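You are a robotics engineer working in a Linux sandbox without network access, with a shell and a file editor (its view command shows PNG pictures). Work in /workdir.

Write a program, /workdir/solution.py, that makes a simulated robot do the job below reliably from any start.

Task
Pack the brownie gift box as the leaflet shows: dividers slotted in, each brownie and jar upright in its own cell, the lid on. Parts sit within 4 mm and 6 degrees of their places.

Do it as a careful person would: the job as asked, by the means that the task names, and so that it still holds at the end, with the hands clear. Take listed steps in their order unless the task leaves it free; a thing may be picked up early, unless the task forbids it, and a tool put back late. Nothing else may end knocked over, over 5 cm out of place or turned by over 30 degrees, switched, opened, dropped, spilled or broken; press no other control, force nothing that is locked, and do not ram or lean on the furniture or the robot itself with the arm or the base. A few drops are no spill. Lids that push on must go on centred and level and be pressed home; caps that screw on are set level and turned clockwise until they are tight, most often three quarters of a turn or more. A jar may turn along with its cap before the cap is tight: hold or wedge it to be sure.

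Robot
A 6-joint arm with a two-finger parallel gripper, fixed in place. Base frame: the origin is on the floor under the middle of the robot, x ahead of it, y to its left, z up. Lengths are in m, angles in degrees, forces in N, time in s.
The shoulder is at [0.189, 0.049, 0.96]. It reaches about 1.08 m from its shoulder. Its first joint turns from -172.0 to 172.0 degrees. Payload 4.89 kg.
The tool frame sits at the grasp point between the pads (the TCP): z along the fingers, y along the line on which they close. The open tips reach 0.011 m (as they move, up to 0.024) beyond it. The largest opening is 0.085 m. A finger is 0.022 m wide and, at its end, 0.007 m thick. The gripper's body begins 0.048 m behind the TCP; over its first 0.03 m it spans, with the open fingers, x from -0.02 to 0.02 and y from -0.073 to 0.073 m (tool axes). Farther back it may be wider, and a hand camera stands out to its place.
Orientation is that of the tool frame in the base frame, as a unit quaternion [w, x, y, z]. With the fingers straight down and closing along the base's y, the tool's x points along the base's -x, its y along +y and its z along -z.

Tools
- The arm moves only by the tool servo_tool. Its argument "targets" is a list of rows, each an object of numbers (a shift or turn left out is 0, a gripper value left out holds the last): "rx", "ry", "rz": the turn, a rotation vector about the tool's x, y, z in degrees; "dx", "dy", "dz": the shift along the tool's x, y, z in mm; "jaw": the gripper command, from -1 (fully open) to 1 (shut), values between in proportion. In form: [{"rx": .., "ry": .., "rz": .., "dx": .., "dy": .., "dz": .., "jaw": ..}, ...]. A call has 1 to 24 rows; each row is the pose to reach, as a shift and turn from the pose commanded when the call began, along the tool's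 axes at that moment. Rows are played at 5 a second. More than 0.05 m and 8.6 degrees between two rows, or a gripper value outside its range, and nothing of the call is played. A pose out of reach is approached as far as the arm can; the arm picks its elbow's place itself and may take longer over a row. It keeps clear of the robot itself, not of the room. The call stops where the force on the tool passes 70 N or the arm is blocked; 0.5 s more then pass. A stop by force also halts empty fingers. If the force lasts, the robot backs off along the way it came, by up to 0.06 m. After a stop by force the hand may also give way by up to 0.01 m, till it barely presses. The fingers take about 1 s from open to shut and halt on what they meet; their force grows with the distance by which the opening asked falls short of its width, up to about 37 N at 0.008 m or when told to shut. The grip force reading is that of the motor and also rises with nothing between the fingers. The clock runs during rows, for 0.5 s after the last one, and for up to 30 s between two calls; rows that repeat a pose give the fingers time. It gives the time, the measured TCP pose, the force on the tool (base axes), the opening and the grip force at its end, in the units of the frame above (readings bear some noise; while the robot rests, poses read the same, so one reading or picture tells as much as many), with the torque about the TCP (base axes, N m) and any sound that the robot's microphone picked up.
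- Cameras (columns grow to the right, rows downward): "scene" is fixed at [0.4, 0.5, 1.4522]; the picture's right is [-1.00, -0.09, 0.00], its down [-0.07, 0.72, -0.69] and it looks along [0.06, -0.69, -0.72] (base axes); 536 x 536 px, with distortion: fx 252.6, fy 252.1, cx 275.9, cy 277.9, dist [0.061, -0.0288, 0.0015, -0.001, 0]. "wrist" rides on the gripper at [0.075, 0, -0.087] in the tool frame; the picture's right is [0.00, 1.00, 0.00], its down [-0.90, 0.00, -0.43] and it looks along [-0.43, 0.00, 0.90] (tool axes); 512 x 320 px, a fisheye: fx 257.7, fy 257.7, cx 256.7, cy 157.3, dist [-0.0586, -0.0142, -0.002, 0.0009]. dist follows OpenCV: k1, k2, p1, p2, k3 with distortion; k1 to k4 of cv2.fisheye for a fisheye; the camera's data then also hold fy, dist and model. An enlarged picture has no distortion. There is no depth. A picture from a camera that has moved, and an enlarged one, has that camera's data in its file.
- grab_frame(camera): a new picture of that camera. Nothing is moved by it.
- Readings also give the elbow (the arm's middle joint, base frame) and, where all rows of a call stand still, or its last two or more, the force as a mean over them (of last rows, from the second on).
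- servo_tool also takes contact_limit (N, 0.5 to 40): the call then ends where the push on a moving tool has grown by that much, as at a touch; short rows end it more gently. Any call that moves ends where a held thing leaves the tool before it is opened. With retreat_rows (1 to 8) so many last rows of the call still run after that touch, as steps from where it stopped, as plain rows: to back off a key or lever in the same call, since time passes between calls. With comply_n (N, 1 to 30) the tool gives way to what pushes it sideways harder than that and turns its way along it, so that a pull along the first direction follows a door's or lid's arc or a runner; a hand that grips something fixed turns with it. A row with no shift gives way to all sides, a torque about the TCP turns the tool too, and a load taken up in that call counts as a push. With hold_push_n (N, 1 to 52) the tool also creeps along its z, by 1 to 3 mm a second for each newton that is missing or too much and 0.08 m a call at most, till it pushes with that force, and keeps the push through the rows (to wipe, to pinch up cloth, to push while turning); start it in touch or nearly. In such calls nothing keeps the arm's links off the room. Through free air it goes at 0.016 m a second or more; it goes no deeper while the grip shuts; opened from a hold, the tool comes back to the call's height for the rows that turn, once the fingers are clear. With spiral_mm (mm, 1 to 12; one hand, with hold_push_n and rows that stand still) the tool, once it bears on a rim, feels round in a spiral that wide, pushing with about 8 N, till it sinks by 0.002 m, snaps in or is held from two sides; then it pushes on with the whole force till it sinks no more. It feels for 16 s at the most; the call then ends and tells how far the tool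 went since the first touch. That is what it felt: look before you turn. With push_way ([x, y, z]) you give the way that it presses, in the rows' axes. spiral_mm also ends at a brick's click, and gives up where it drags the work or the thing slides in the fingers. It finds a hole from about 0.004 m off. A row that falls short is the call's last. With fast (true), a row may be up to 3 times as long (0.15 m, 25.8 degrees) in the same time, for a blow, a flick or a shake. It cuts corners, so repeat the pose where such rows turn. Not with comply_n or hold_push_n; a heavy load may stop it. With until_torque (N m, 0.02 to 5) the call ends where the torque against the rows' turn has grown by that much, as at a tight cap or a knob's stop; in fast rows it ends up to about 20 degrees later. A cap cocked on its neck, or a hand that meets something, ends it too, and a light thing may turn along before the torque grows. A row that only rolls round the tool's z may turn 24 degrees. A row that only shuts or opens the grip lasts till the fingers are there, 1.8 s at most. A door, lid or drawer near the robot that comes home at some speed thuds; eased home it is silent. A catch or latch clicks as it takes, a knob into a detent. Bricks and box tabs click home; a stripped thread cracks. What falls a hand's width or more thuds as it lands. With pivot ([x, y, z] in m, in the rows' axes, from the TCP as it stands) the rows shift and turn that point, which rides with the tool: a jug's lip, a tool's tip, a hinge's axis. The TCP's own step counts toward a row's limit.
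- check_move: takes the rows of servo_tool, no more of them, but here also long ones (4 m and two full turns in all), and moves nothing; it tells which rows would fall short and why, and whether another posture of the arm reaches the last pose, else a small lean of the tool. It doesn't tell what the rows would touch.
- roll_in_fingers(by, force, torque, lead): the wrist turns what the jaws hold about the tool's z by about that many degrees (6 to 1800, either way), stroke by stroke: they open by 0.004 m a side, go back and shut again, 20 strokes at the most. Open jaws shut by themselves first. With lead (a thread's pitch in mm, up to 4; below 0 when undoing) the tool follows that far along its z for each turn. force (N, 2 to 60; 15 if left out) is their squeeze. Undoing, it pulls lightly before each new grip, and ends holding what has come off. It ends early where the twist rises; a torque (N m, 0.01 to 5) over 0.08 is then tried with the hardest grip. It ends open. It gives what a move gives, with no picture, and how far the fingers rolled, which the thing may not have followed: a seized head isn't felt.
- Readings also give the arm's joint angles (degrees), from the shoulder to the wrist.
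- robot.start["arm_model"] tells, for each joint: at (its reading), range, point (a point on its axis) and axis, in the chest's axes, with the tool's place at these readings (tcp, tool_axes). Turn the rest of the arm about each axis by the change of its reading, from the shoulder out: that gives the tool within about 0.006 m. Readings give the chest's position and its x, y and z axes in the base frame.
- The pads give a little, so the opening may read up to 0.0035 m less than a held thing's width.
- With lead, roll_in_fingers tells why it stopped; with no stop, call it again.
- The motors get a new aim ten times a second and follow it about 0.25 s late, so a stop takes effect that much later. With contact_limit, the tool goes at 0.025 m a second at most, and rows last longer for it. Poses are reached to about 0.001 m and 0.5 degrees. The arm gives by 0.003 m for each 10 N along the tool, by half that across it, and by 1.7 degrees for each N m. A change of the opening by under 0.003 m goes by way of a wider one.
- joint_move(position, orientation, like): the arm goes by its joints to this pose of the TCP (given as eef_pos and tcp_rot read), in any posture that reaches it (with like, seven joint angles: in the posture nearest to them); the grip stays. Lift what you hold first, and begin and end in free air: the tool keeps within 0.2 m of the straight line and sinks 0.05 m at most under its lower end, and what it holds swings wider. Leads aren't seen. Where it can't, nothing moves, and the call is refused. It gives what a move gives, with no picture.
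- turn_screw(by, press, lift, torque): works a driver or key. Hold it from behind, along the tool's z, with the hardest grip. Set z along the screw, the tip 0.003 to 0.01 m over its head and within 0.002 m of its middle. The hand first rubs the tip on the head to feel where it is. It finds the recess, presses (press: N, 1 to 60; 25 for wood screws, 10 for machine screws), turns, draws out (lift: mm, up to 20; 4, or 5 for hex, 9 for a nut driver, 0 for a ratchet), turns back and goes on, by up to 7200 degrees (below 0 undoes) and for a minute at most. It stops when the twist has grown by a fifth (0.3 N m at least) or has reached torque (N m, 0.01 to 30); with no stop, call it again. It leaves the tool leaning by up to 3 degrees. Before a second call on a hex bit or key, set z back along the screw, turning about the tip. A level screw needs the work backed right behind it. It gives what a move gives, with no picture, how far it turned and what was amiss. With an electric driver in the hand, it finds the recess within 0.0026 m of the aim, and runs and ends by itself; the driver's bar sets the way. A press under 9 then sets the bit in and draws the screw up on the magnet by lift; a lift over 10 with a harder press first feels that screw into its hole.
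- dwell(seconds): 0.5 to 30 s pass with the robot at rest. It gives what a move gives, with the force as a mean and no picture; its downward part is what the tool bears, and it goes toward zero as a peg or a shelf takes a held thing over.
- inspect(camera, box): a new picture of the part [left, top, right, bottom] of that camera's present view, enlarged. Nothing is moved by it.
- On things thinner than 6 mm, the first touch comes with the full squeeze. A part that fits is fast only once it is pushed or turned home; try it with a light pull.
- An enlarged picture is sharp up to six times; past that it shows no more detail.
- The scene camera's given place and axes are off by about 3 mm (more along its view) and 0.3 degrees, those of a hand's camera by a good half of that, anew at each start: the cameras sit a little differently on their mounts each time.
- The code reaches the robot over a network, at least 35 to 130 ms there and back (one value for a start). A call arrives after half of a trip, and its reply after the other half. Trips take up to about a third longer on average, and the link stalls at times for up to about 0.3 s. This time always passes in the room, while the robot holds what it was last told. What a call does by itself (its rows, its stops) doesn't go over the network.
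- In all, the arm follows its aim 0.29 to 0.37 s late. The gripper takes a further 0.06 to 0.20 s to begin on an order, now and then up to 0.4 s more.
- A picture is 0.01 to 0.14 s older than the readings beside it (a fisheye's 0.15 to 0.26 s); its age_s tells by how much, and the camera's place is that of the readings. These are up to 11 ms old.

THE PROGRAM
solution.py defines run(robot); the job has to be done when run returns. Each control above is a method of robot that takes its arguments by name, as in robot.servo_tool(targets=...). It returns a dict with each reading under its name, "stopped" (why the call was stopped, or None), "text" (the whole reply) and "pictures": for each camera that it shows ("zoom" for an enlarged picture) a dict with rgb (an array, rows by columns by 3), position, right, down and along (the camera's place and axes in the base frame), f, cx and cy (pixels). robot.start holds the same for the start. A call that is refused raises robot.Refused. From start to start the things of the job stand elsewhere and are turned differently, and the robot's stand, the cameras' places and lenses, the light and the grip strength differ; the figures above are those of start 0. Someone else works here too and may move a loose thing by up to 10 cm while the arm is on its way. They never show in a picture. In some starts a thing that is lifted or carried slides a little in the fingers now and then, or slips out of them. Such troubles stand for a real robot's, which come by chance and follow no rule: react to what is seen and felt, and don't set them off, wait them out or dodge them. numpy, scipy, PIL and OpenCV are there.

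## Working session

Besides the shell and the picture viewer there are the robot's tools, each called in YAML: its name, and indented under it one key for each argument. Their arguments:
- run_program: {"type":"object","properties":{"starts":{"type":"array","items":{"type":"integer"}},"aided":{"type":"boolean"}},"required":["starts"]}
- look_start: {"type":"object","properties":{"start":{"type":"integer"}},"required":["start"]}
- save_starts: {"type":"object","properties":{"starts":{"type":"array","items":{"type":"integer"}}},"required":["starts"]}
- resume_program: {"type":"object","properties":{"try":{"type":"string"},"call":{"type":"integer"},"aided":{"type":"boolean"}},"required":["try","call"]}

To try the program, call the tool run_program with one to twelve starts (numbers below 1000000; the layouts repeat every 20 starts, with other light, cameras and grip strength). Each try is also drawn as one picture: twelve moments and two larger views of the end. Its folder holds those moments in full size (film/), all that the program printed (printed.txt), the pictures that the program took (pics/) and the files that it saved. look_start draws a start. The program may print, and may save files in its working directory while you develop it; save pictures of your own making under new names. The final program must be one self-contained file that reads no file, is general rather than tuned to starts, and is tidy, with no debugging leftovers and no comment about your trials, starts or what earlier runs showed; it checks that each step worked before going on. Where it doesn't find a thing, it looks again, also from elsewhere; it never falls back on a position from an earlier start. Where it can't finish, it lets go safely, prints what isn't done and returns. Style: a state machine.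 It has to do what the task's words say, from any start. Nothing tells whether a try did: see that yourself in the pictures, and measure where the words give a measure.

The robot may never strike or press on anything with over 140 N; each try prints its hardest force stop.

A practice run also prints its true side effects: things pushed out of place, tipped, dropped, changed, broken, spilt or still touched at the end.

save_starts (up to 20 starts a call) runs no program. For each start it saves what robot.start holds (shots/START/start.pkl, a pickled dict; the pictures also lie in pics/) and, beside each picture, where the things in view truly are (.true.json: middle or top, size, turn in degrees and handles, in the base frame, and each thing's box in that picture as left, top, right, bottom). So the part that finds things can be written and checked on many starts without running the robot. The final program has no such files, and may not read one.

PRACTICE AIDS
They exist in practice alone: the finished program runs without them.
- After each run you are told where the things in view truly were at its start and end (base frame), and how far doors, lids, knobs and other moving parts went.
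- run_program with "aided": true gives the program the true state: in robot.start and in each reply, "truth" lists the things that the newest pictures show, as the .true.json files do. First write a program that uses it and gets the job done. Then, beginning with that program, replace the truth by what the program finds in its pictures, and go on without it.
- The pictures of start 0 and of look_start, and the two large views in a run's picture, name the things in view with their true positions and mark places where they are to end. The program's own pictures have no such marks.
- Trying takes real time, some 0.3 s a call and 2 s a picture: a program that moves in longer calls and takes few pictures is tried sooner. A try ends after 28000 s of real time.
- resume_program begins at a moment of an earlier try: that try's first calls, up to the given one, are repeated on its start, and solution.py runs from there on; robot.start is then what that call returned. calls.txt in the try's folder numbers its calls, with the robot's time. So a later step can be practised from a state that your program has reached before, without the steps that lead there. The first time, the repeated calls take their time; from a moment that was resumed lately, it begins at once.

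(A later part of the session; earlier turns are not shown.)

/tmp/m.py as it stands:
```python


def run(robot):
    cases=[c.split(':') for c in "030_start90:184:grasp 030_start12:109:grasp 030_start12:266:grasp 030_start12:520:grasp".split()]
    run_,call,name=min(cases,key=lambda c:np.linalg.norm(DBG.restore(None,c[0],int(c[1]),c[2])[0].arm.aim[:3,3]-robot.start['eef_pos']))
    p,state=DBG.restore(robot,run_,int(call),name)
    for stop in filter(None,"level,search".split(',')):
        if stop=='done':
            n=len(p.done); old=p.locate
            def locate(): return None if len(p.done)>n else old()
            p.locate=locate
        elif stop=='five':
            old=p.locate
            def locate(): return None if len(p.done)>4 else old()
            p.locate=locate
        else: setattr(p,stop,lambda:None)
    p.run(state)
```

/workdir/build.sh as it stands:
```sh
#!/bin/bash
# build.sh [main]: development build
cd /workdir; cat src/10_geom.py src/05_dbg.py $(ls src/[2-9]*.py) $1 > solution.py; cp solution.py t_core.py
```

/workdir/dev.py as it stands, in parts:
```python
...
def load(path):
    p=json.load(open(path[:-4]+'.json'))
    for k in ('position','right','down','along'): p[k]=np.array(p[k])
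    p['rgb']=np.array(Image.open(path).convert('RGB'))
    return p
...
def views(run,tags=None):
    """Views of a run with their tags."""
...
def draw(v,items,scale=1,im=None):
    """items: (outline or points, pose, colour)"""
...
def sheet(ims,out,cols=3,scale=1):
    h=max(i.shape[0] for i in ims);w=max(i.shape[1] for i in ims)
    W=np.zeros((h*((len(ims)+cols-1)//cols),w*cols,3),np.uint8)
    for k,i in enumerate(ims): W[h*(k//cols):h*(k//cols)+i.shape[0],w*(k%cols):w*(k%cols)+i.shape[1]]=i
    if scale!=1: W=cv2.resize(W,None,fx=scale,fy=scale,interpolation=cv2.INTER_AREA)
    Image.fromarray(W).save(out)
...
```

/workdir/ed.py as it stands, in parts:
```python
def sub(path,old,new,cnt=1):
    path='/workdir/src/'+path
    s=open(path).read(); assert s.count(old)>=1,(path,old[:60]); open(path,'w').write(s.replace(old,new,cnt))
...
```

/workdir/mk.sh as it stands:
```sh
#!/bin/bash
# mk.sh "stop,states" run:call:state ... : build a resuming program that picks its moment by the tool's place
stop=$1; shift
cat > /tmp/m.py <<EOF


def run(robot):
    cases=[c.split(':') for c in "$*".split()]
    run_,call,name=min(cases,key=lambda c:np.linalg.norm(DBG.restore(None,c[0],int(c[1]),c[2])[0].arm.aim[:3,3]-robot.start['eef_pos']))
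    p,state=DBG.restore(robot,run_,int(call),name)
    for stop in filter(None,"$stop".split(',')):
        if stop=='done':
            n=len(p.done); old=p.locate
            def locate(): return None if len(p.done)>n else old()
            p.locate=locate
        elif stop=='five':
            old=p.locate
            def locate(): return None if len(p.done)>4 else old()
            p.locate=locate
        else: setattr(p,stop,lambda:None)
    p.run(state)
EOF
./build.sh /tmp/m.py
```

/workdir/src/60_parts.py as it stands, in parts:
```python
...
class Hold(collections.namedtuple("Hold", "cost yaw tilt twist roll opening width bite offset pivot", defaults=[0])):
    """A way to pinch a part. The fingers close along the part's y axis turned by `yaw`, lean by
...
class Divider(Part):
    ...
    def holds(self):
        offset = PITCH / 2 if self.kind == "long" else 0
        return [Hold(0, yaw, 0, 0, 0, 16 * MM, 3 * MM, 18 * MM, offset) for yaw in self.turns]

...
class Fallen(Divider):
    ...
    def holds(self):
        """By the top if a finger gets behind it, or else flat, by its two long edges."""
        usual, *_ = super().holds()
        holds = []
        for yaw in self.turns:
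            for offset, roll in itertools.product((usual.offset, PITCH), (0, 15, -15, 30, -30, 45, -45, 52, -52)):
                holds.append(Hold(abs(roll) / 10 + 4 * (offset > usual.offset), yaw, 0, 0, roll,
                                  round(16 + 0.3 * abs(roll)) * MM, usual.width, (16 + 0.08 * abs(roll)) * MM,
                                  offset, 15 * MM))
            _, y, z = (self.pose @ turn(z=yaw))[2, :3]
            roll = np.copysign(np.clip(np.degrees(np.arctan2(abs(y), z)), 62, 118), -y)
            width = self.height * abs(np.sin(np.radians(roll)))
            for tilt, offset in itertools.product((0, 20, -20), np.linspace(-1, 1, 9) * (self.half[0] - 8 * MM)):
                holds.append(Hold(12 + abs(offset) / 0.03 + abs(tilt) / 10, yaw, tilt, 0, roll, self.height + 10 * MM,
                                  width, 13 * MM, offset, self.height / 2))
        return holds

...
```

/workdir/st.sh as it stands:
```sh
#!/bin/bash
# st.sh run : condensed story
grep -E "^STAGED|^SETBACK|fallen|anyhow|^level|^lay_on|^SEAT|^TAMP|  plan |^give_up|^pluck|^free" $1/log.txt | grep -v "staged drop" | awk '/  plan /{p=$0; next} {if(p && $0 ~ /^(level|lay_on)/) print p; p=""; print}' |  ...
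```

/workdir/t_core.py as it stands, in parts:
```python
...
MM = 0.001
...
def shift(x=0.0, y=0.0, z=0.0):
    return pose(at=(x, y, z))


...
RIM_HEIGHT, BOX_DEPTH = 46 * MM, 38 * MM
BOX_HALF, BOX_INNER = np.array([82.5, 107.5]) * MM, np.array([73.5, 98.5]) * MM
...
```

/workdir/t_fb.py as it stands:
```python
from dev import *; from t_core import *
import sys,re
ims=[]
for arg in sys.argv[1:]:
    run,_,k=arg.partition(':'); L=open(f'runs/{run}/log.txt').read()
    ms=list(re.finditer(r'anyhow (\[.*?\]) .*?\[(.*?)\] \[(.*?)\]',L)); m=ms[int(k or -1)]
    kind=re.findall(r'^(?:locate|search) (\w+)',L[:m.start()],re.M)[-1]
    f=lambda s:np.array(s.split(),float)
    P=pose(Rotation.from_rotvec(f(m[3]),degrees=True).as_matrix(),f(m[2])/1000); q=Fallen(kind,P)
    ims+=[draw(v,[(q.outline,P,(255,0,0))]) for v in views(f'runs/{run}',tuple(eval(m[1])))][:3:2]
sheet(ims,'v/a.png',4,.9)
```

View /workdir/v/a.png

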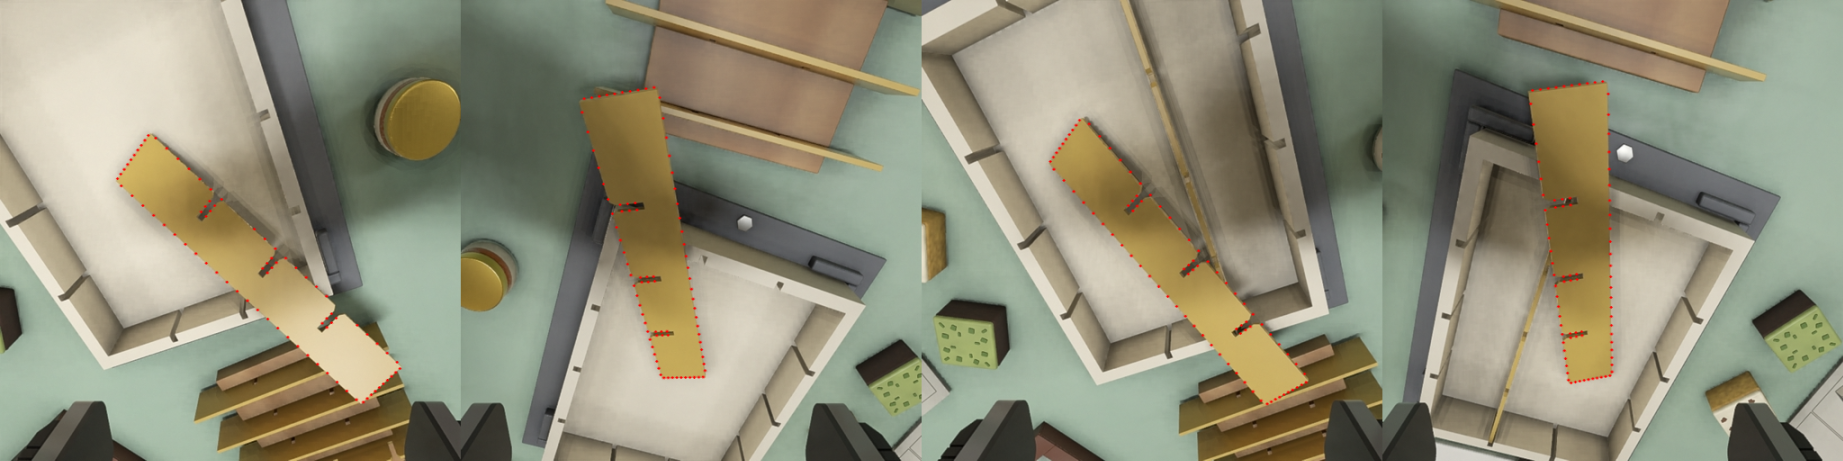

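```bash
cd /workdir; python - <<'E'
from ed import *
sub('60_parts.py','''            for tilt, offset in itertools.product((0, 20, -20), np.linspace(-1, 1, 9) * (self.half[0] - 8 * MM)):
                holds.append(Hold(12 + abs(offset) / 0.03 + abs(tilt) / 10, yaw, tilt, 0, roll, self.height + 10 * MM,
                                  width, 13 * MM, offset, self.height / 2))''','''            offsets = np.linspace(-1, 1, 9) * (self.half[0] - 8 * MM)
            for (cost, bite), tilt, offset in itertools.product(((10, 24), (14, 13)), (0, 20, -20), offsets):
                holds.append(Hold(cost + abs(offset) / 0.03 + abs(tilt) / 10, yaw, tilt, 0, roll, self.height + 10 * MM,
                                  width, bite * MM, offset, self.height / 2))''')
E
./mk.sh level,search 030_start90:184:grasp 030_start12:109:grasp 030_start12:266:grasp 030_start12:520:grasp
```

```text
(no output)
```

resume_program:
  try: "030_start12"
  call: 266
  aided: true

```text
start 12: the program ran to its end; ended at 435 s after 40 calls; force stops 0; side effects: gb long1 is still touched; picture: runs/034_start12/film.png
truly, at the start (base frame, m): long gold divider middle [0.464, 0.275, 0.762], turned 7.0 degrees; long gold divider middle [0.468, 0.24, 0.762], turned 7.0 degrees; short gold divider middle [0.473, 0.204, 0.762], turned 7.0 degrees; short gold divider middle [0.477, 0.168, 0.762], turned 7.0 degrees; short gold divider middle [0.481, 0.132, 0.762], turned 7.0 degrees; toffee sauce jar middle [0.494, -0.363, 0.763], turned 1.0 degrees; toffee sauce jar middle [0.356, -0.007, 0.757], turned -62.0 degrees; toffee brownie middle [0.358, -0.473, 0.755], turned 100.0 degrees; toffee brownie middle [0.637, -0.248, 0.761], turned 65.0 degrees; toffee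 brownie middle [0.724, -0.453, 0.755], turned -54.0 degrees; toffee brownie middle [0.493, -0.299, 0.761], turned 77.0 degrees; pistachio brownie middle [0.673, 0.011, 0.755], turned -119.0 degrees; pistachio brownie middle [0.539, -0.192, 0.761], turned -24.0 degrees; raspberry brownie middle [0.336, -0.214, 0.755], turned -120.0 degrees; raspberry brownie middle [0.63, -0.46, 0.755], turned 85.0 degrees; blondie middle [0.673, -0.066, 0.755], turned -126.0 degrees
truly, at the end (base frame, m): long gold divider middle [0.485, -0.041, 0.765], turned 90.0 degrees; long gold divider middle [0.51, -0.136, 0.871], turned -1.0 degrees; short gold divider middle [0.473, 0.202, 0.762], turned 6.0 degrees; short gold divider middle [0.476, 0.166, 0.762], turned 6.0 degrees; short gold divider middle [0.48, 0.13, 0.762], turned 6.0 degrees; toffee sauce jar middle [0.494, -0.363, 0.763], turned 1.0 degrees; toffee sauce jar middle [0.356, -0.007, 0.757], turned -62.0 degrees; toffee brownie middle [0.358, -0.473, 0.755], turned 100.0 degrees; toffee brownie middle [0.637, -0.248, 0.761], turned 65.0 degrees; toffee brownie middle [0.724, -0.453, 0.755], turned -54.0 degrees; toffee brownie middle [0.493, -0.299, 0.761], turned 77.0 degrees; pistachio brownie middle [0.673, 0.011, 0.755], turned -119.0 degrees; pistachio brownie middle [0.539, -0.192, 0.761], turned -24.0 degrees; raspberry brownie middle [0.336, -0.214, 0.755], turned -120.0 degrees; raspberry brownie middle [0.63, -0.46, 0.755], turned 85.0 degrees; blondie middle [0.673, -0.066, 0.755], turned -126.0 degrees
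```

resume_program:
  try: "030_start12"
  call: 520
  aided: true

```text
start 12: the program ran to its end; ended at 731 s after 10 calls; force stops 0; side effects: gb long1 is still touched; picture: runs/035_start12/film.png
truly, at the start (base frame, m): long gold divider middle [0.464, 0.275, 0.762], turned 7.0 degrees; long gold divider middle [0.468, 0.24, 0.762], turned 7.0 degrees; short gold divider middle [0.473, 0.204, 0.762], turned 7.0 degrees; short gold divider middle [0.477, 0.168, 0.762], turned 7.0 degrees; short gold divider middle [0.481, 0.132, 0.762], turned 7.0 degrees; toffee sauce jar middle [0.494, -0.363, 0.763], turned 1.0 degrees; toffee sauce jar middle [0.356, -0.007, 0.757], turned -62.0 degrees; toffee brownie middle [0.358, -0.473, 0.755], turned 100.0 degrees; toffee brownie middle [0.637, -0.248, 0.761], turned 65.0 degrees; toffee brownie middle [0.724, -0.453, 0.755], turned -54.0 degrees; toffee brownie middle [0.493, -0.299, 0.761], turned 77.0 degrees; pistachio brownie middle [0.673, 0.011, 0.755], turned -119.0 degrees; pistachio brownie middle [0.539, -0.192, 0.761], turned -24.0 degrees; raspberry brownie middle [0.336, -0.214, 0.755], turned -120.0 degrees; raspberry brownie middle [0.63, -0.46, 0.755], turned 85.0 degrees; blondie middle [0.673, -0.066, 0.755], turned -126.0 degrees
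truly, at the end (base frame, m): long gold divider middle [0.485, -0.04, 0.765], turned 90.0 degrees; long gold divider middle [0.507, -0.134, 0.87], turned 0.0 degrees; short gold divider middle [0.473, 0.202, 0.762], turned 6.0 degrees; short gold divider middle [0.476, 0.166, 0.762], turned 6.0 degrees; short gold divider middle [0.48, 0.13, 0.762], turned 6.0 degrees; toffee sauce jar middle [0.494, -0.363, 0.763], turned 1.0 degrees; toffee sauce jar middle [0.356, -0.007, 0.757], turned -62.0 degrees; toffee brownie middle [0.358, -0.473, 0.755], turned 100.0 degrees; toffee brownie middle [0.637, -0.248, 0.761], turned 65.0 degrees; toffee brownie middle [0.724, -0.453, 0.755], turned -54.0 degrees; toffee brownie middle [0.493, -0.299, 0.761], turned 77.0 degrees; pistachio brownie middle [0.673, 0.011, 0.755], turned -119.0 degrees; pistachio brownie middle [0.539, -0.192, 0.761], turned -24.0 degrees; raspberry brownie middle [0.336, -0.214, 0.755], turned -120.0 degrees; raspberry brownie middle [0.63, -0.46, 0.755], turned 85.0 degrees; blondie middle [0.673, -0.066, 0.755], turned -126.0 degrees
```

```bash
cd /workdir; for r in runs/034* runs/035*; do grep -v "route\|view" $r/log.txt | cut -c1-150 | awk '/^grasp/{p=1} /^locate|^put_back/{p=0} p'; done
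```

```text
grasp long #266
      plan long 3.1 (12.375, 180.0, 0.0, 0.0, -80.189, 0.045, 0.034, 0.024, 0.071, 0.018)
    t384.7 n7 [489.4  55.2 880.2] err[-0.2 -0.1  0.1] F[-0.19, 0.08, -0.11] T[-0.01, -0.03, 0.01] w44.9 g0.0    
    t386.8 n6 [484.3  65.6 837.3] err[-0.9 -0.4  0.6] F[0.12, -0.1, -0.31] T[0.0, 0.0, -0.01] w44.9 g0.1    
    t389.0 n3 [483.2  72.4 812.6] err[0.4 0.4 0.1] F[0.11, 0.08, 0.18] T[-0.01, 0.02, 0.05] w44.9 g0.0 {'contact_limit': 6}   
    t390.9 n6 [483.2  72.1 809.9] err[ 0.7 -0.6  0.2] F[0.01, 0.12, -0.07] T[0.04, -0.01, 0.04] w44.9 g0.1 {'contact_limit': 3}   
    t392.7 n3 [482.4  72.7 810.9] err[-0.2  0.1  1.2] F[-1.79, 0.0, 4.08] T[-0.04, 0.09, 0.01] w35.0 g16.6    
    t394.7 n6 [482.8  72.2 879.2] err[ 0.2 -0.4 -0.5] F[-1.4, 0.2, -0.4] T[0.01, -0.01, -0.02] w35.0 g15.7    
carry long #275
lay_on_wall long #275
      plan long 6.0 (4.5, 180.0, 0.0, 0.0, -45.0, 0.03, 0.003, 0.02, 0.025, 0.015)
grasp long #296
      plan long 6.4 (5.2, 180.0, 0.0, 0.0, -52.0, 0.032, 0.003, 0.02, 0.025, 0.015)
    t424.6 n15 [ 483.5 -200.6  856.5] err[-0.1 -0.7 -0.1] F[0.01, -0.01, -0.05] T[0.01, -0.01, -0.01] w32.3 g0.1    
    t426.7 n6 [ 483.7 -170.6  821.3] err[-0.1  1.1 -0.2] F[0.13, -0.24, -0.19] T[0.0, 0.01, 0.01] w32.3 g0.0    
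    t428.9 n3 [ 483.1 -155.4  800.4] err[-0.9  0.7 -1.6] F[0.36, -0.36, 0.03] T[0.01, 0.03, 0.01] w32.3 g0.1 {'contact_limit': 6}   
    t431.7 n10 [ 484.  -150.8  820.8] err[-0.   0.4 -0.3] F[0.09, -0.03, -0.31] T[0.01, -0.02, -0.01] w2.9 g28.0    
    t433.1 n3 [ 484.  -150.8  820.8] err[-0.   0.3 -0.2] F[0.17, 0.19, -0.11] T[-0.01, 0.0, 0.03] w2.9 g28.6    
    t434.8 n5 [ 483.9 -151.2  890.7] err[-0.1 -0.1 -0.3] F[0.4, 0.6, 0.1] T[0.02, -0.03, 0.0] w2.9 g29.2    
carry long #306
<lambda> long #306
grasp long #520
      plan long 5.2 (5.2, 180.0, 0.0, 0.0, -52.0, 0.032, 0.003, 0.02, 0.025, 0.015)
    t720.9 n15 [ 481.9 -197.4  857.6] err[-1.8  0.4  0.7] F[-0.18, -0.04, -0.04] T[0.01, 0.01, -0.03] w32.4 g0.1    
    t723.0 n6 [ 483.1 -171.3  822.4] err[-0.6 -1.2  0.9] F[0.16, -0.15, 0.12] T[0.0, -0.03, 0.02] w32.4 g0.0    
    t725.1 n3 [ 484.2 -155.   802.8] err[ 0.6 -0.3  1. ] F[0.15, 0.24, 0.04] T[0.02, 0.0, -0.03] w32.4 g0.0 {'contact_limit': 6}   
    t727.7 n9 [ 484.3 -150.3  821.2] err[ 0.7 -0.7  0.3] F[0.21, 1.44, 1.95] T[0.1, 0.08, -0.04] w3.1 g29.4    
    t729.1 n3 [ 484.3 -150.4  821.2] err[ 0.5 -0.7  0.3] F[0.11, 1.25, 2.29] T[0.07, 0.05, -0.04] w3.1 g28.4    
    t730.9 n5 [ 483.  -150.   890.5] err[-0.8 -0.3 -0.4] F[0.9, 0.2, -0.7] T[0.03, -0.03, 0.01] w2.7 g29.0    
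carry long #530
<lambda> long #530
```

```bash
cd /workdir; ./mk.sh five 030_start68:452:locate 030_start47:330:locate; sed -n 440,450p runs/030_start47/log.txt | cut -c1-120; sed -n 643,650p runs/030_start68/log.txt | cut -c1-120; grep -n "^locate" runs/030_start47/log.txt | sed -n 9,22p
```

```text
    t477.1 n1 [533.5 -64.4 826.5] err[ 0.2 -2.4 -2.5] F[-0.7, 0.5, 1.0] T[-0.02, 0.0, 0.0] w12.8 g0.0    
check long #326
      route 20 1
    t479.4 n7 [ 509.3 -103.9  940.4] err[ 0.1  0.3 -0.8] F[0.03, 0.06, 0.22] T[-0.02, -0.01, 0.01] w85.2 g0.1    
    view 57 check
      track 0.97 [-0.   0.5 -0. ] [0.  0.  0.1]
SEAT 479 long 0.9 0.4 0.5 0 
locate short #330
      plan short 4.1 (0.0, 0.0, 0.0, 0.0, 0.0, 0.016, 0.003, 0.018, 0.0, 0.0)
      route 20 1
    t483.7 n16 [443.7 141.1 857.4] err[ 1.5 -1.3  1.4] F[-0.25, -0.02, 0.02] T[-0.02, 0.01, -0.01] w30.5 g0.1    
      track 0.95 [ 0.   0.2 -0. ] [ 0. -0.  0.]
SEAT 631 shor 0.9 0.5 -0.1 0 
locate short #452
      plan short 0 None
SETBACK 631.2 locate short there is no room for the fingers None [-15.  -1. 202.]
recover short #452
    t632.6 n3 [ 646.7 -141.2  940.9] err[-0.1 -0.3  0.1] F[-0.08, -0.12, 0.05] T[0.07, -0.03, 0.0] w85.0 g0.0    
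search short #453
583:locate short #415
599:locate short #425
615:locate short #435
631:locate short #445
647:locate short #455
663:locate short #465
679:locate short #475
768:locate short #532
```

resume_program:
  try: "030_start68"
  call: 452
  aided: true

```text
start 68: the program ran to its end; ended at 1707 s after 976 calls; force stops 0; side effects: none; picture: runs/036_start68/film.png
truly, at the start (base frame, m): long gold divider middle [0.66, 0.21, 0.762], turned -25.0 degrees; long gold divider middle [0.645, 0.178, 0.762], turned -25.0 degrees; short gold divider middle [0.63, 0.145, 0.762], turned -25.0 degrees; short gold divider middle [0.615, 0.113, 0.762], turned -25.0 degrees; short gold divider middle [0.599, 0.08, 0.762], turned -25.0 degrees; toffee sauce jar middle [0.519, -0.519, 0.76], turned 1.0 degrees; toffee sauce jar middle [0.825, -0.531, 0.762], turned 71.0 degrees; toffee brownie middle [0.722, -0.355, 0.761], turned 177.0 degrees; toffee brownie middle [0.536, -0.22, 0.757], turned 7.0 degrees; toffee brownie middle [0.722, -0.453, 0.761], turned 48.0 degrees; toffee brownie middle [0.513, -0.3, 0.758], turned 26.0 degrees; pistachio brownie middle [0.804, -0.135, 0.755], turned -92.0 degrees; pistachio brownie middle [0.645, -0.568, 0.755], turned -105.0 degrees; raspberry brownie middle [0.82, -0.25, 0.755], turned 39.0 degrees; raspberry brownie middle [0.825, -0.362, 0.761], turned 85.0 degrees; blondie middle [0.753, -0.554, 0.758], turned 136.0 degrees
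truly, at the end (base frame, m): long gold divider middle [0.635, -0.141, 0.765], turned -90.0 degrees; long gold divider middle [0.685, -0.141, 0.765], turned -90.0 degrees; short gold divider middle [0.697, 0.002, 0.745], turned 1.0 degrees; short gold divider middle [0.659, -0.141, 0.765], turned 0.0 degrees; short gold divider middle [0.66, -0.191, 0.765], turned 180.0 degrees; toffee sauce jar middle [0.519, -0.519, 0.76], turned 1.0 degrees; toffee sauce jar middle [0.825, -0.531, 0.762], turned 71.0 degrees; toffee brownie middle [0.722, -0.355, 0.761], turned 177.0 degrees; toffee brownie middle [0.536, -0.22, 0.757], turned 7.0 degrees; toffee brownie middle [0.722, -0.453, 0.761], turned 48.0 degrees; toffee brownie middle [0.513, -0.3, 0.758], turned 26.0 degrees; pistachio brownie middle [0.804, -0.135, 0.755], turned -92.0 degrees; pistachio brownie middle [0.645, -0.568, 0.755], turned -105.0 degrees; raspberry brownie middle [0.82, -0.25, 0.755], turned 39.0 degrees; raspberry brownie middle [0.825, -0.362, 0.761], turned 85.0 degrees; blondie middle [0.753, -0.554, 0.758], turned 136.0 degrees
Not done: short divider, jar, jar, toffee brownie, toffee brownie, toffee brownie, toffee brownie, pistachio brownie, pistachio brownie, raspberry brownie, raspberry brownie, blondie, blondie, lid
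```

```bash
cd /workdir; ./st.sh runs/036*; grep -A14 "^pull_out" runs/036*/log.txt | cut -c1-150 | head -40
```

```text
 anyhow [1, 2, 3] 0.83 0.54 0.97 [654. -25.5 750.8] [72.8 -0. 0.2] lean 73
 anyhow [4, 5, 6] 0.82 0.45 0.94 [654.2 -25.5 750.3] [73.3 0.1 0.1] lean 73
 anyhow [7, 8, 9] 0.83 0.58 1.0 [654.1 -25.3 751.1] [73.1 0. 0.1] lean 73
 anyhow [10, 11, 12] 0.94 0.94 1.0 [654.5 -23. 751.2] [71.9 0.2 0.1] lean 72
 anyhow [13, 14, 15] 0.9 0.94 1.0 [654.6 -22.9 751.3] [72.1 0.3 0.1] lean 72
 anyhow [16, 17, 18] 0.91 0.94 1.0 [654.8 -22.9 750.9] [72.3 0.2 0.2] lean 72
 anyhow [19, 20, 21] 0.92 0.94 1.0 [654.9 -22.8 750.5] [72.4 0.3 0.3] lean 72
 anyhow [22, 23, 24] 0.95 0.94 1.0 [654.9 -22.6 750.8] [72.4 0.3 0.3] lean 72
 anyhow [25, 26, 27] 0.9 0.94 1.0 [655.2 -22.5 751.2] [72.3 0.5 0.3] lean 72
 anyhow [28, 29, 30] 0.93 0.91 1.0 [655.2 -22.4 750.9] [72.6 0.4 0.4] lean 73
 anyhow [31, 32, 33] 0.93 0.95 1.0 [655.6 -22.2 750.9] [72.5 0.4 0.4] lean 73
 anyhow [34, 35, 36] 0.94 0.94 1.0 [655.5 -22.2 750.9] [72.6 0.4 0.5] lean 73
 anyhow [37, 38, 39] 0.88 0.94 1.0 [655.6 -22.1 750.7] [72.7 0.5 0.5] lean 73
 anyhow [40, 41, 42] 0.82 0.94 0.91 [655.9 -22.1 750.6] [73. 0.5 0.6] lean 73
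 anyhow [43, 44, 45] 0.93 0.94 1.0 [655.9 -21.8 750.7] [72.9 0.6 0.6] lean 73
 anyhow [46, 47, 48] 0.91 0.92 1.0 [656. -21.4 750.6] [73.2 0.6 0.6] lean 73
 anyhow [49, 50, 51] 0.91 0.94 1.0 [656. -21.3 750.5] [73.3 0.7 0.6] lean 73
 anyhow [52, 53, 54] 0.91 0.94 1.0 [656.2 -21.1 750.3] [73.1 0.7 0.7] lean 73
 anyhow [55, 56, 57] 0.8 0.94 1.0 [656.4 -20.5 750.3] [73.6 0.8 0.7] lean 74
 anyhow [58, 59, 60] 0.71 0.94 0.92 [664.9 -20.5 750. ] [74.7 -1.5 -2.1] lean 75
 anyhow [61, 62, 63] 0.71 0.87 0.97 [669. -20.6 749.9] [74.6 -1.2 -1.8] lean 75
 anyhow [64, 65, 66] 0.72 0.91 0.92 [678.4 -20. 749.7] [74.7 -1.4 -2. ] lean 75
 anyhow [67, 68, 69] 0.73 0.93 1.0 [681.8 -20.1 749.8] [74.8 -1.6 -2.2] lean 75
 anyhow [70, 71, 72] 0.74 0.92 1.0 [684.6 -20.1 749.3] [75. -1.7 -2.2] lean 75
 anyhow [73, 74, 75] 0.73 0.9 1.0 [687.9 -19.8 749.1] [75.4 -2. -2.7] lean 75
 anyhow [76, 77, 78] 0.72 0.88 0.97 [688.1 -19.6 749.2] [75.4 -2. -2.7] lean 75
SETBACK 1352.3 grasp short the fingers did not close on the part None [101. 132. 37.]
 anyhow [80, 81, 82] 0.8 0.86 1.0 [688. -19.7 749.6] [75.2 -1.8 -2.7] lean 75
SETBACK 1382.9 grasp short the fingers did not close on the part None [103. 133. 36.]
 anyhow [84, 85, 86] 0.76 0.88 0.94 [688.1 -19.5 749.2] [75.4 -1.6 -2.2] lean 75
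SETBACK 1413.1 grasp short the fingers did not close on the part None [103. 134. 36.]
 anyhow [88, 89, 90] 0.74 0.89 1.0 [688. -19. 749.7] [75.3 -1.2 -2. ] lean 75
SETBACK 1445.6 grasp short the fingers did not close on the part None [103. 133. 36.]
 anyhow [92, 93, 94] 0.73 0.88 0.97 [687.9 -19. 749.3] [75.4 -1.3 -2. ] lean 75
SETBACK 1475.9 grasp short the fingers did not close on the part None [102. 135. 36.]
 anyhow [96, 97, 98] 0.89 0.87 1.0 [688. -18.3 749.1] [75.3 -0.8 -1.2] lean 75
SETBACK 1505.5 grasp short the fingers did not close on the part None [102. 137. 34.]
 anyhow [100, 101, 102] 0.77 0.88 0.94 [688.1 -17.4 749. ] [75.7 0.3 0.2] lean 76
SETBACK 1534.5 grasp short the fingers did not close on the part None [101. 140. 35.]
 anyhow [104, 105, 106] 0.7 0.88 1.0 [687.9 -16.5 748.7] [76. 1.1 1.2] lean 76
SETBACK 1555.6 grasp short there is no room for the fingers None [ 22. 157. 203.]
 anyhow [108, 109, 110] 0.91 0.89 0.97 [697.8 -17.4 748.7] [76.1 -1.1 -1.5] lean 76
 anyhow [111, 112, 113] 0.86 0.84 0.97 [697.7 -17.3 748.7] [76.1 -1.1 -1.6] lean 76
SETBACK 1610.7 grasp short the fingers did not close on the part None [108. 136. 29.]
 anyhow [115, 116, 117] 0.77 0.88 0.94 [698. -16.7 748.7] [76.2 -0.5 -0.9] lean 76
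SETBACK 1639.2 grasp short a move was cut short stopped in row 2: the force on [107. 139. 27.]
 anyhow [119, 120, 121] 0.71 0.86 0.94 [697.9 -16.7 748.5] [76.3 -0.5 -0.9] lean 76
SETBACK 1669.0 grasp short the fingers did not close on the part None [107. 139. 28.]
 anyhow [123, 124, 125] 0.69 0.88 0.91 [697.7 -15.6 748.6] [76.4 0.3 0.1] lean 76
SETBACK 1702.5 grasp short the fingers did not close on the part None [108. 140. 28.]
give_up short #1426
pull_out short #452
      plan short 0 None
      plan short 3.3 (14.0, 0.0, 0.0, 0.0, -63.054, 0.045, 0.031, 0.013, 0.0, 0.018)
      pull 0.04 45
      route 20 2
    t637.8 n24 [651.2 -50.9 905.6] err[ 0.1 -0.4  0.3] F[-0.1, -0.1, -0.4] T[0.0, 0.01, -0.01] w0.0 g31.0    
    t642.6 n21 [654.2   1.2 792.6] err[ 0.6  0.6 -0.5] F[-0.29, -0.15, -0.19] T[0.02, 0.0, -0.02] w0.0 g30.9    
    t644.6 n8 [653.5   0.1 775. ] err[-0.1 -0.5  5.4] F[0.1, 0.9, 0.1] T[0.02, -0.01, -0.03] w0.0 g30.1 {'contact_limit': 3}  stopped in row 6: the fo
    t646.4 n6 [653.6   0.1 774.8] err[ 0.1  0.  -0.2] F[-0.69, 0.62, 3.81] T[-0.07, 0.03, -0.03] w0.0 g30.0 {'hold_push_n': 4}   
    t650.1 n15 [681.8  28.4 764. ] err[ -0.   -0.  -10.8] F[-1.83, -0.88, 4.77] T[0.0, 0.05, 0.01] w0.0 g30.8 {'hold_push_n': 4}   
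    t651.8 n5 [681.4  28.5 802.9] err[-0.4  0.1 -1.1] F[0.0, 0.2, 0.0] T[-0.02, -0.02, 0.02] w0.0 g31.3    
locate short #466
      plan short 3.6 (13.75, 0.0, -20.0, 0.0, -63.054, 0.045, 0.031, 0.024, -0.053, 0.018)
      route 20 1
    t654.4 n8 [674.9   2.6 941.6] err[-0.6 -0.1 -0.8] F[-0.16, 0.17, 0.25] T[0.0, 0.01, -0.03] w85.0 g0.2    
--
pull_out short #481
      plan short 0 None
      plan short 2.3 (17.75, 0.0, -20.0, 0.0, -72.812, 0.045, 0.033, 0.013, -0.053, 0.018)
      pull 0.04 45
      route 20 2
    t668.7 n24 [654.7  -0.2 884.6] err[ 0.8 -0.4 -0.6] F[-0.2, -0.1, 0.7] T[0.02, -0.05, -0.01] w0.1 g32.2    
    t670.8 n7 [653.6   0.7 791.6] err[-0.3  0.4 -0.4] F[0.37, 0.05, -0.55] T[0.0, -0.03, 0.02] w0.1 g32.2    
    t672.6 n8 [654.4   0.2 775. ] err[ 0.5 -0.1  6.5] F[0.8, 0.5, 1.4] T[0.01, 0.0, 0.04] w0.1 g30.1 {'contact_limit': 3}  stopped in row 6: the force
    t674.5 n6 [654.4   0.1 774.8] err[ 0.  -0.1 -0.2] F[-0.72, 0.22, 3.77] T[-0.01, 0.03, 0.01] w0.1 g29.6 {'hold_push_n': 4}   
    t678.2 n15 [682.6  28.4 764.3] err[ -0.   -0.  -10.5] F[-2.11, -1.29, 4.9] T[-0.11, 0.09, -0.02] w0.1 g31.8 {'hold_push_n': 4}   
    t679.9 n5 [681.6  28.2 802.7] err[-1.  -0.2 -1.6] F[-0.3, 0.1, 0.3] T[0.0, -0.03, 0.03] w0.1 g32.3    
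locate short #493
      plan short 7.9 (14.0, 0.0, 0.0, 0.0, -72.812, 0.045, 0.033, 0.013, 0.0, 0.018)
      route 20 1
    t682.4 n8 [676.6   2.1 940.9] err[ 0.8  0.4 -1.5] F[-0.16, 0.21, 0.21] T[0.02, -0.02, -0.03] w85.1 g0.1    
--
pull_out short #507
      plan short 0 None
      plan short 1.9 (17.75, 0.0, -20.0, 0.0, -73.295, 0.045, 0.034, 0.013, -0.053, 0.018)
      pull 0.04 45
      route 20 2
    t696.6 n24 [654.2  -0.2 884.7] err[ 0.1 -0.6 -0.5] F[-0.4, -0.9, 0.6] T[-0.01, -0.04, -0.02] w0.0 g32.5    
    t698.7 n7 [653.9   0.7 791.2] err[-0.2  0.3 -0.6] F[-0.1, -0.26, -0.07] T[0.0, -0.01, 0.01] w0.0 g31.9    
    t700.5 n8 [654.2   0.8 774.9] err[0.1 0.4 6.6] F[1.3, -0.2, 1.1] T[0.02, 0.02, -0.02] w0.0 g29.7 {'contact_limit': 3}  stopped in row 6: the force
```

```bash
cd /workdir; r=runs/036_start68; grep -B9 "SETBACK 1352.3\|SETBACK 1445.6\|SETBACK 1610.7\|SETBACK 1702" $r/log.txt | grep -v route | cut -c1-150; python t_fb.py 036_start68:3 036_start68:-1
```

```text
grasp short #1107
      plan short 0.4 (18.333, 0.0, -20.0, 0.0, -75.372, 0.045, 0.034, 0.013, -0.07, 0.018)
    t1345.4 n14 [787.4  -6.9 840.6] err[ 0.3  1.2 -0. ] F[0.12, -0.2, 0.22] T[0.0, -0.01, -0.02] w45.4 g0.0    
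    t1347.3 n6 [772.8  -7.2 798.2] err[ 1.1  0.1 -0.2] F[0.23, 0.03, -0.31] T[0.0, 0.01, 0.0] w45.4 g0.1    
    t1349.4 n3 [761.5  -7.5 775. ] err[-1.6 -0.7  0.1] F[0.26, 0.0, 0.0] T[-0.01, 0.0, 0.02] w45.4 g0.1 {'contact_limit': 6}   
    t1350.6 n12 [761.7  -7.2 774.7] err[-1.4 -0.4 15.2] F[0.1, 0.0, 0.7] T[-0.06, 0.03, 0.01] w45.4 g0.6 {'contact_limit': 3}  stopped in row 3: the f
    t1352.3 n3 [762.2  -7.9 776.1] err[ 0.5 -0.7  1.4] F[0.61, -1.07, 2.31] T[-0.07, -0.02, 0.02] w30.6 g0.4    
SETBACK 1352.3 grasp short the fingers did not close on the part None [101. 132.  37.]
--
grasp short #1188
      plan short 0.3 (18.333, 0.0, -20.0, 0.0, -75.263, 0.045, 0.034, 0.013, -0.07, 0.018)
    t1438.5 n14 [787.   -6.4 841.1] err[-0.2 -0.6  0.4] F[0.05, -0.25, 0.12] T[0.0, 0.02, -0.03] w45.4 g0.1    
    t1440.4 n6 [771.8  -5.7 799.1] err[ 0.2 -0.5  0.6] F[-0.14, -0.24, -0.23] T[-0.01, 0.0, 0.03] w45.4 g0.1    
    t1442.5 n3 [762.8  -5.  774.8] err[-0.1 -0.1 -0.3] F[-0.2, 0.03, 0.13] T[-0.01, -0.02, -0.03] w45.4 g0.0 {'contact_limit': 6}   
    t1443.9 n12 [763.2  -4.9 773.4] err[ 0.3  0.  13.8] F[0.0, -0.6, 0.0] T[0.0, -0.04, 0.0] w45.4 g0.1 {'contact_limit': 3}  stopped in row 4: the fo
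    t1445.6 n3 [763.3  -6.6 775.1] err[ 0.1 -1.7  1.7] F[0.85, -1.8, 2.89] T[-0.12, 0.04, 0.0] w30.8 g1.2    
SETBACK 1445.6 grasp short the fingers did not close on the part None [103. 133.  36.]
--
grasp short #1338
      plan short 3.1 (16.333, 0.0, 0.0, 0.0, -76.107, 0.045, 0.034, 0.013, -0.07, 0.018)
    t1603.8 n14 [767.8  -2.1 841.5] err[-0.6  0.4 -0.7] F[-0.26, -0.57, 0.01] T[0.02, 0.0, 0.0] w44.5 g0.0    
    t1605.1 n3 [767.2  -2.3 798.3] err[-1.1  0.1  1.1] F[0.27, -0.08, -0.84] T[0.05, -0.04, 0.0] w44.5 g0.0    
    t1607.2 n3 [767.1  -2.4 772.6] err[-1.1  0.   0.4] F[-0.24, 0.09, 0.24] T[-0.05, -0.01, -0.02] w44.5 g0.1 {'contact_limit': 6}   
    t1609.1 n12 [769.1  -2.6 765.9] err[ 0.9 -0.2  8.9] F[-0.2, -0.1, 1.0] T[-0.03, 0.02, 0.0] w44.5 g0.1 {'contact_limit': 3}  stopped in row 6: the 
    t1610.7 n3 [769.1  -3.5 767.8] err[ 0.  -0.9  1.9] F[-0.35, -1.46, 2.6] T[-0.08, 0.01, 0.02] w30.4 g1.0    
SETBACK 1610.7 grasp short the fingers did not close on the part None [108. 136.  29.]
--
grasp short #1418
      plan short 0.3 (16.333, 0.0, 0.0, 0.0, -76.398, 0.045, 0.034, 0.013, -0.07, 0.018)
    t1695.0 n14 [766.9   1.8 842.2] err[-0.9  0.1  0.1] F[0.03, -0.31, -0.21] T[0.01, 0.02, 0.02] w45.1 g0.0    
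    t1696.9 n6 [767.3   1.6 797.5] err[-0.4 -0.1  0.4] F[0.13, -0.16, 0.33] T[0.0, 0.02, -0.01] w45.1 g0.0    
    t1699.0 n3 [767.8   2.7 771.6] err[ 0.1  1.  -0.5] F[0.26, 0.08, -0.15] T[0.0, 0.0, 0.0] w45.1 g0.0 {'contact_limit': 6}   
    t1700.8 n12 [768.2   1.3 765.9] err[ 0.6 -0.4  8.8] F[0.1, 0.1, 1.1] T[-0.01, -0.01, -0.01] w45.1 g0.1 {'contact_limit': 3}  stopped in row 6: the
    t1702.5 n3 [768.4   0.6 767.4] err[ 0.2 -0.7  1.5] F[-0.25, -1.65, 2.58] T[-0.11, 0.02, 0.02] w31.1 g1.0    
SETBACK 1702.5 grasp short the fingers did not close on the part None [108. 140.  28.]
```

View /workdir/v/a.png

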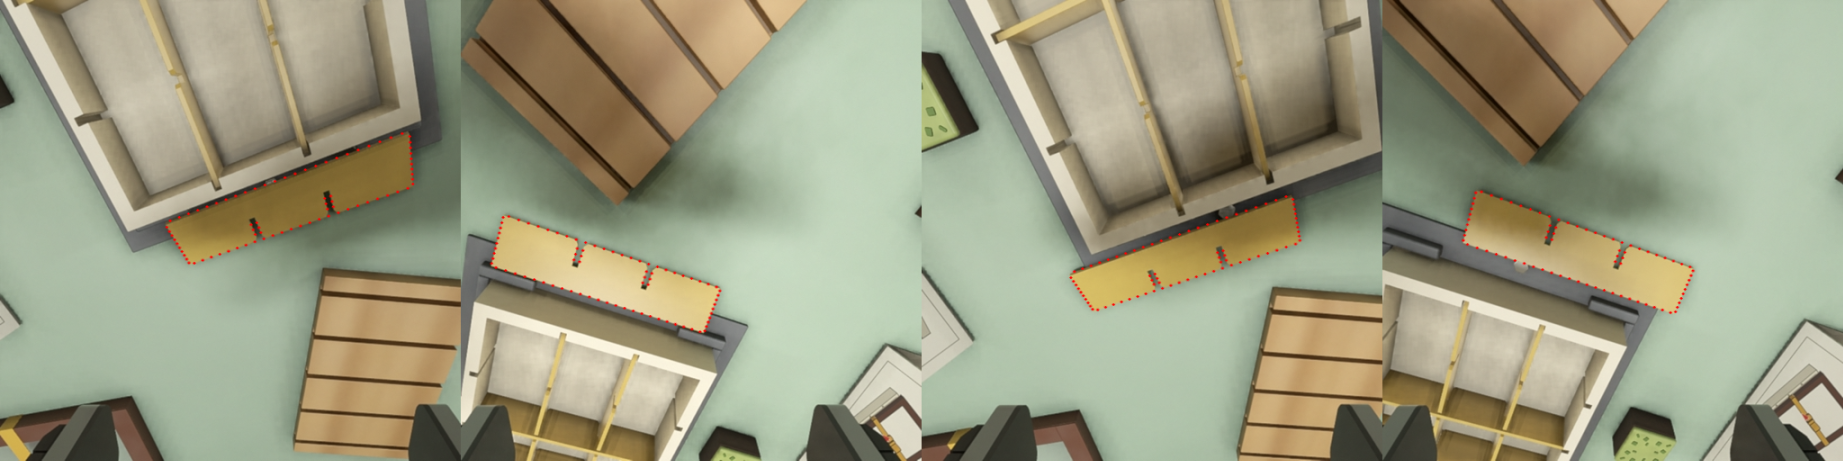

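```bash
cd /workdir; python - <<'E'
from dev import *; from t_core import *
import pickle
box,_=pickle.load(open('runs/036_start68/box.pkl','rb'))
T=box@shift(z=-RIM_HEIGHT)
def rect(m,z):
    a,b=BOX_HALF+m; t=np.linspace(-1,1,40)
    return np.array([(s*a,b*u,z) for s in(1,-1) for u in t]+[(a*u,s*b,z) for s in(1,-1) for u in t])
ims=[draw(v,[(rect(.02,.008),T,(255,0,0)),(rect(.02,0),T,(0,0,255))],1.6) for v in views('runs/036_start68',(11,12))]
sheet(ims,'v/a.png',2,1)
E
```

```text
(no output)
```

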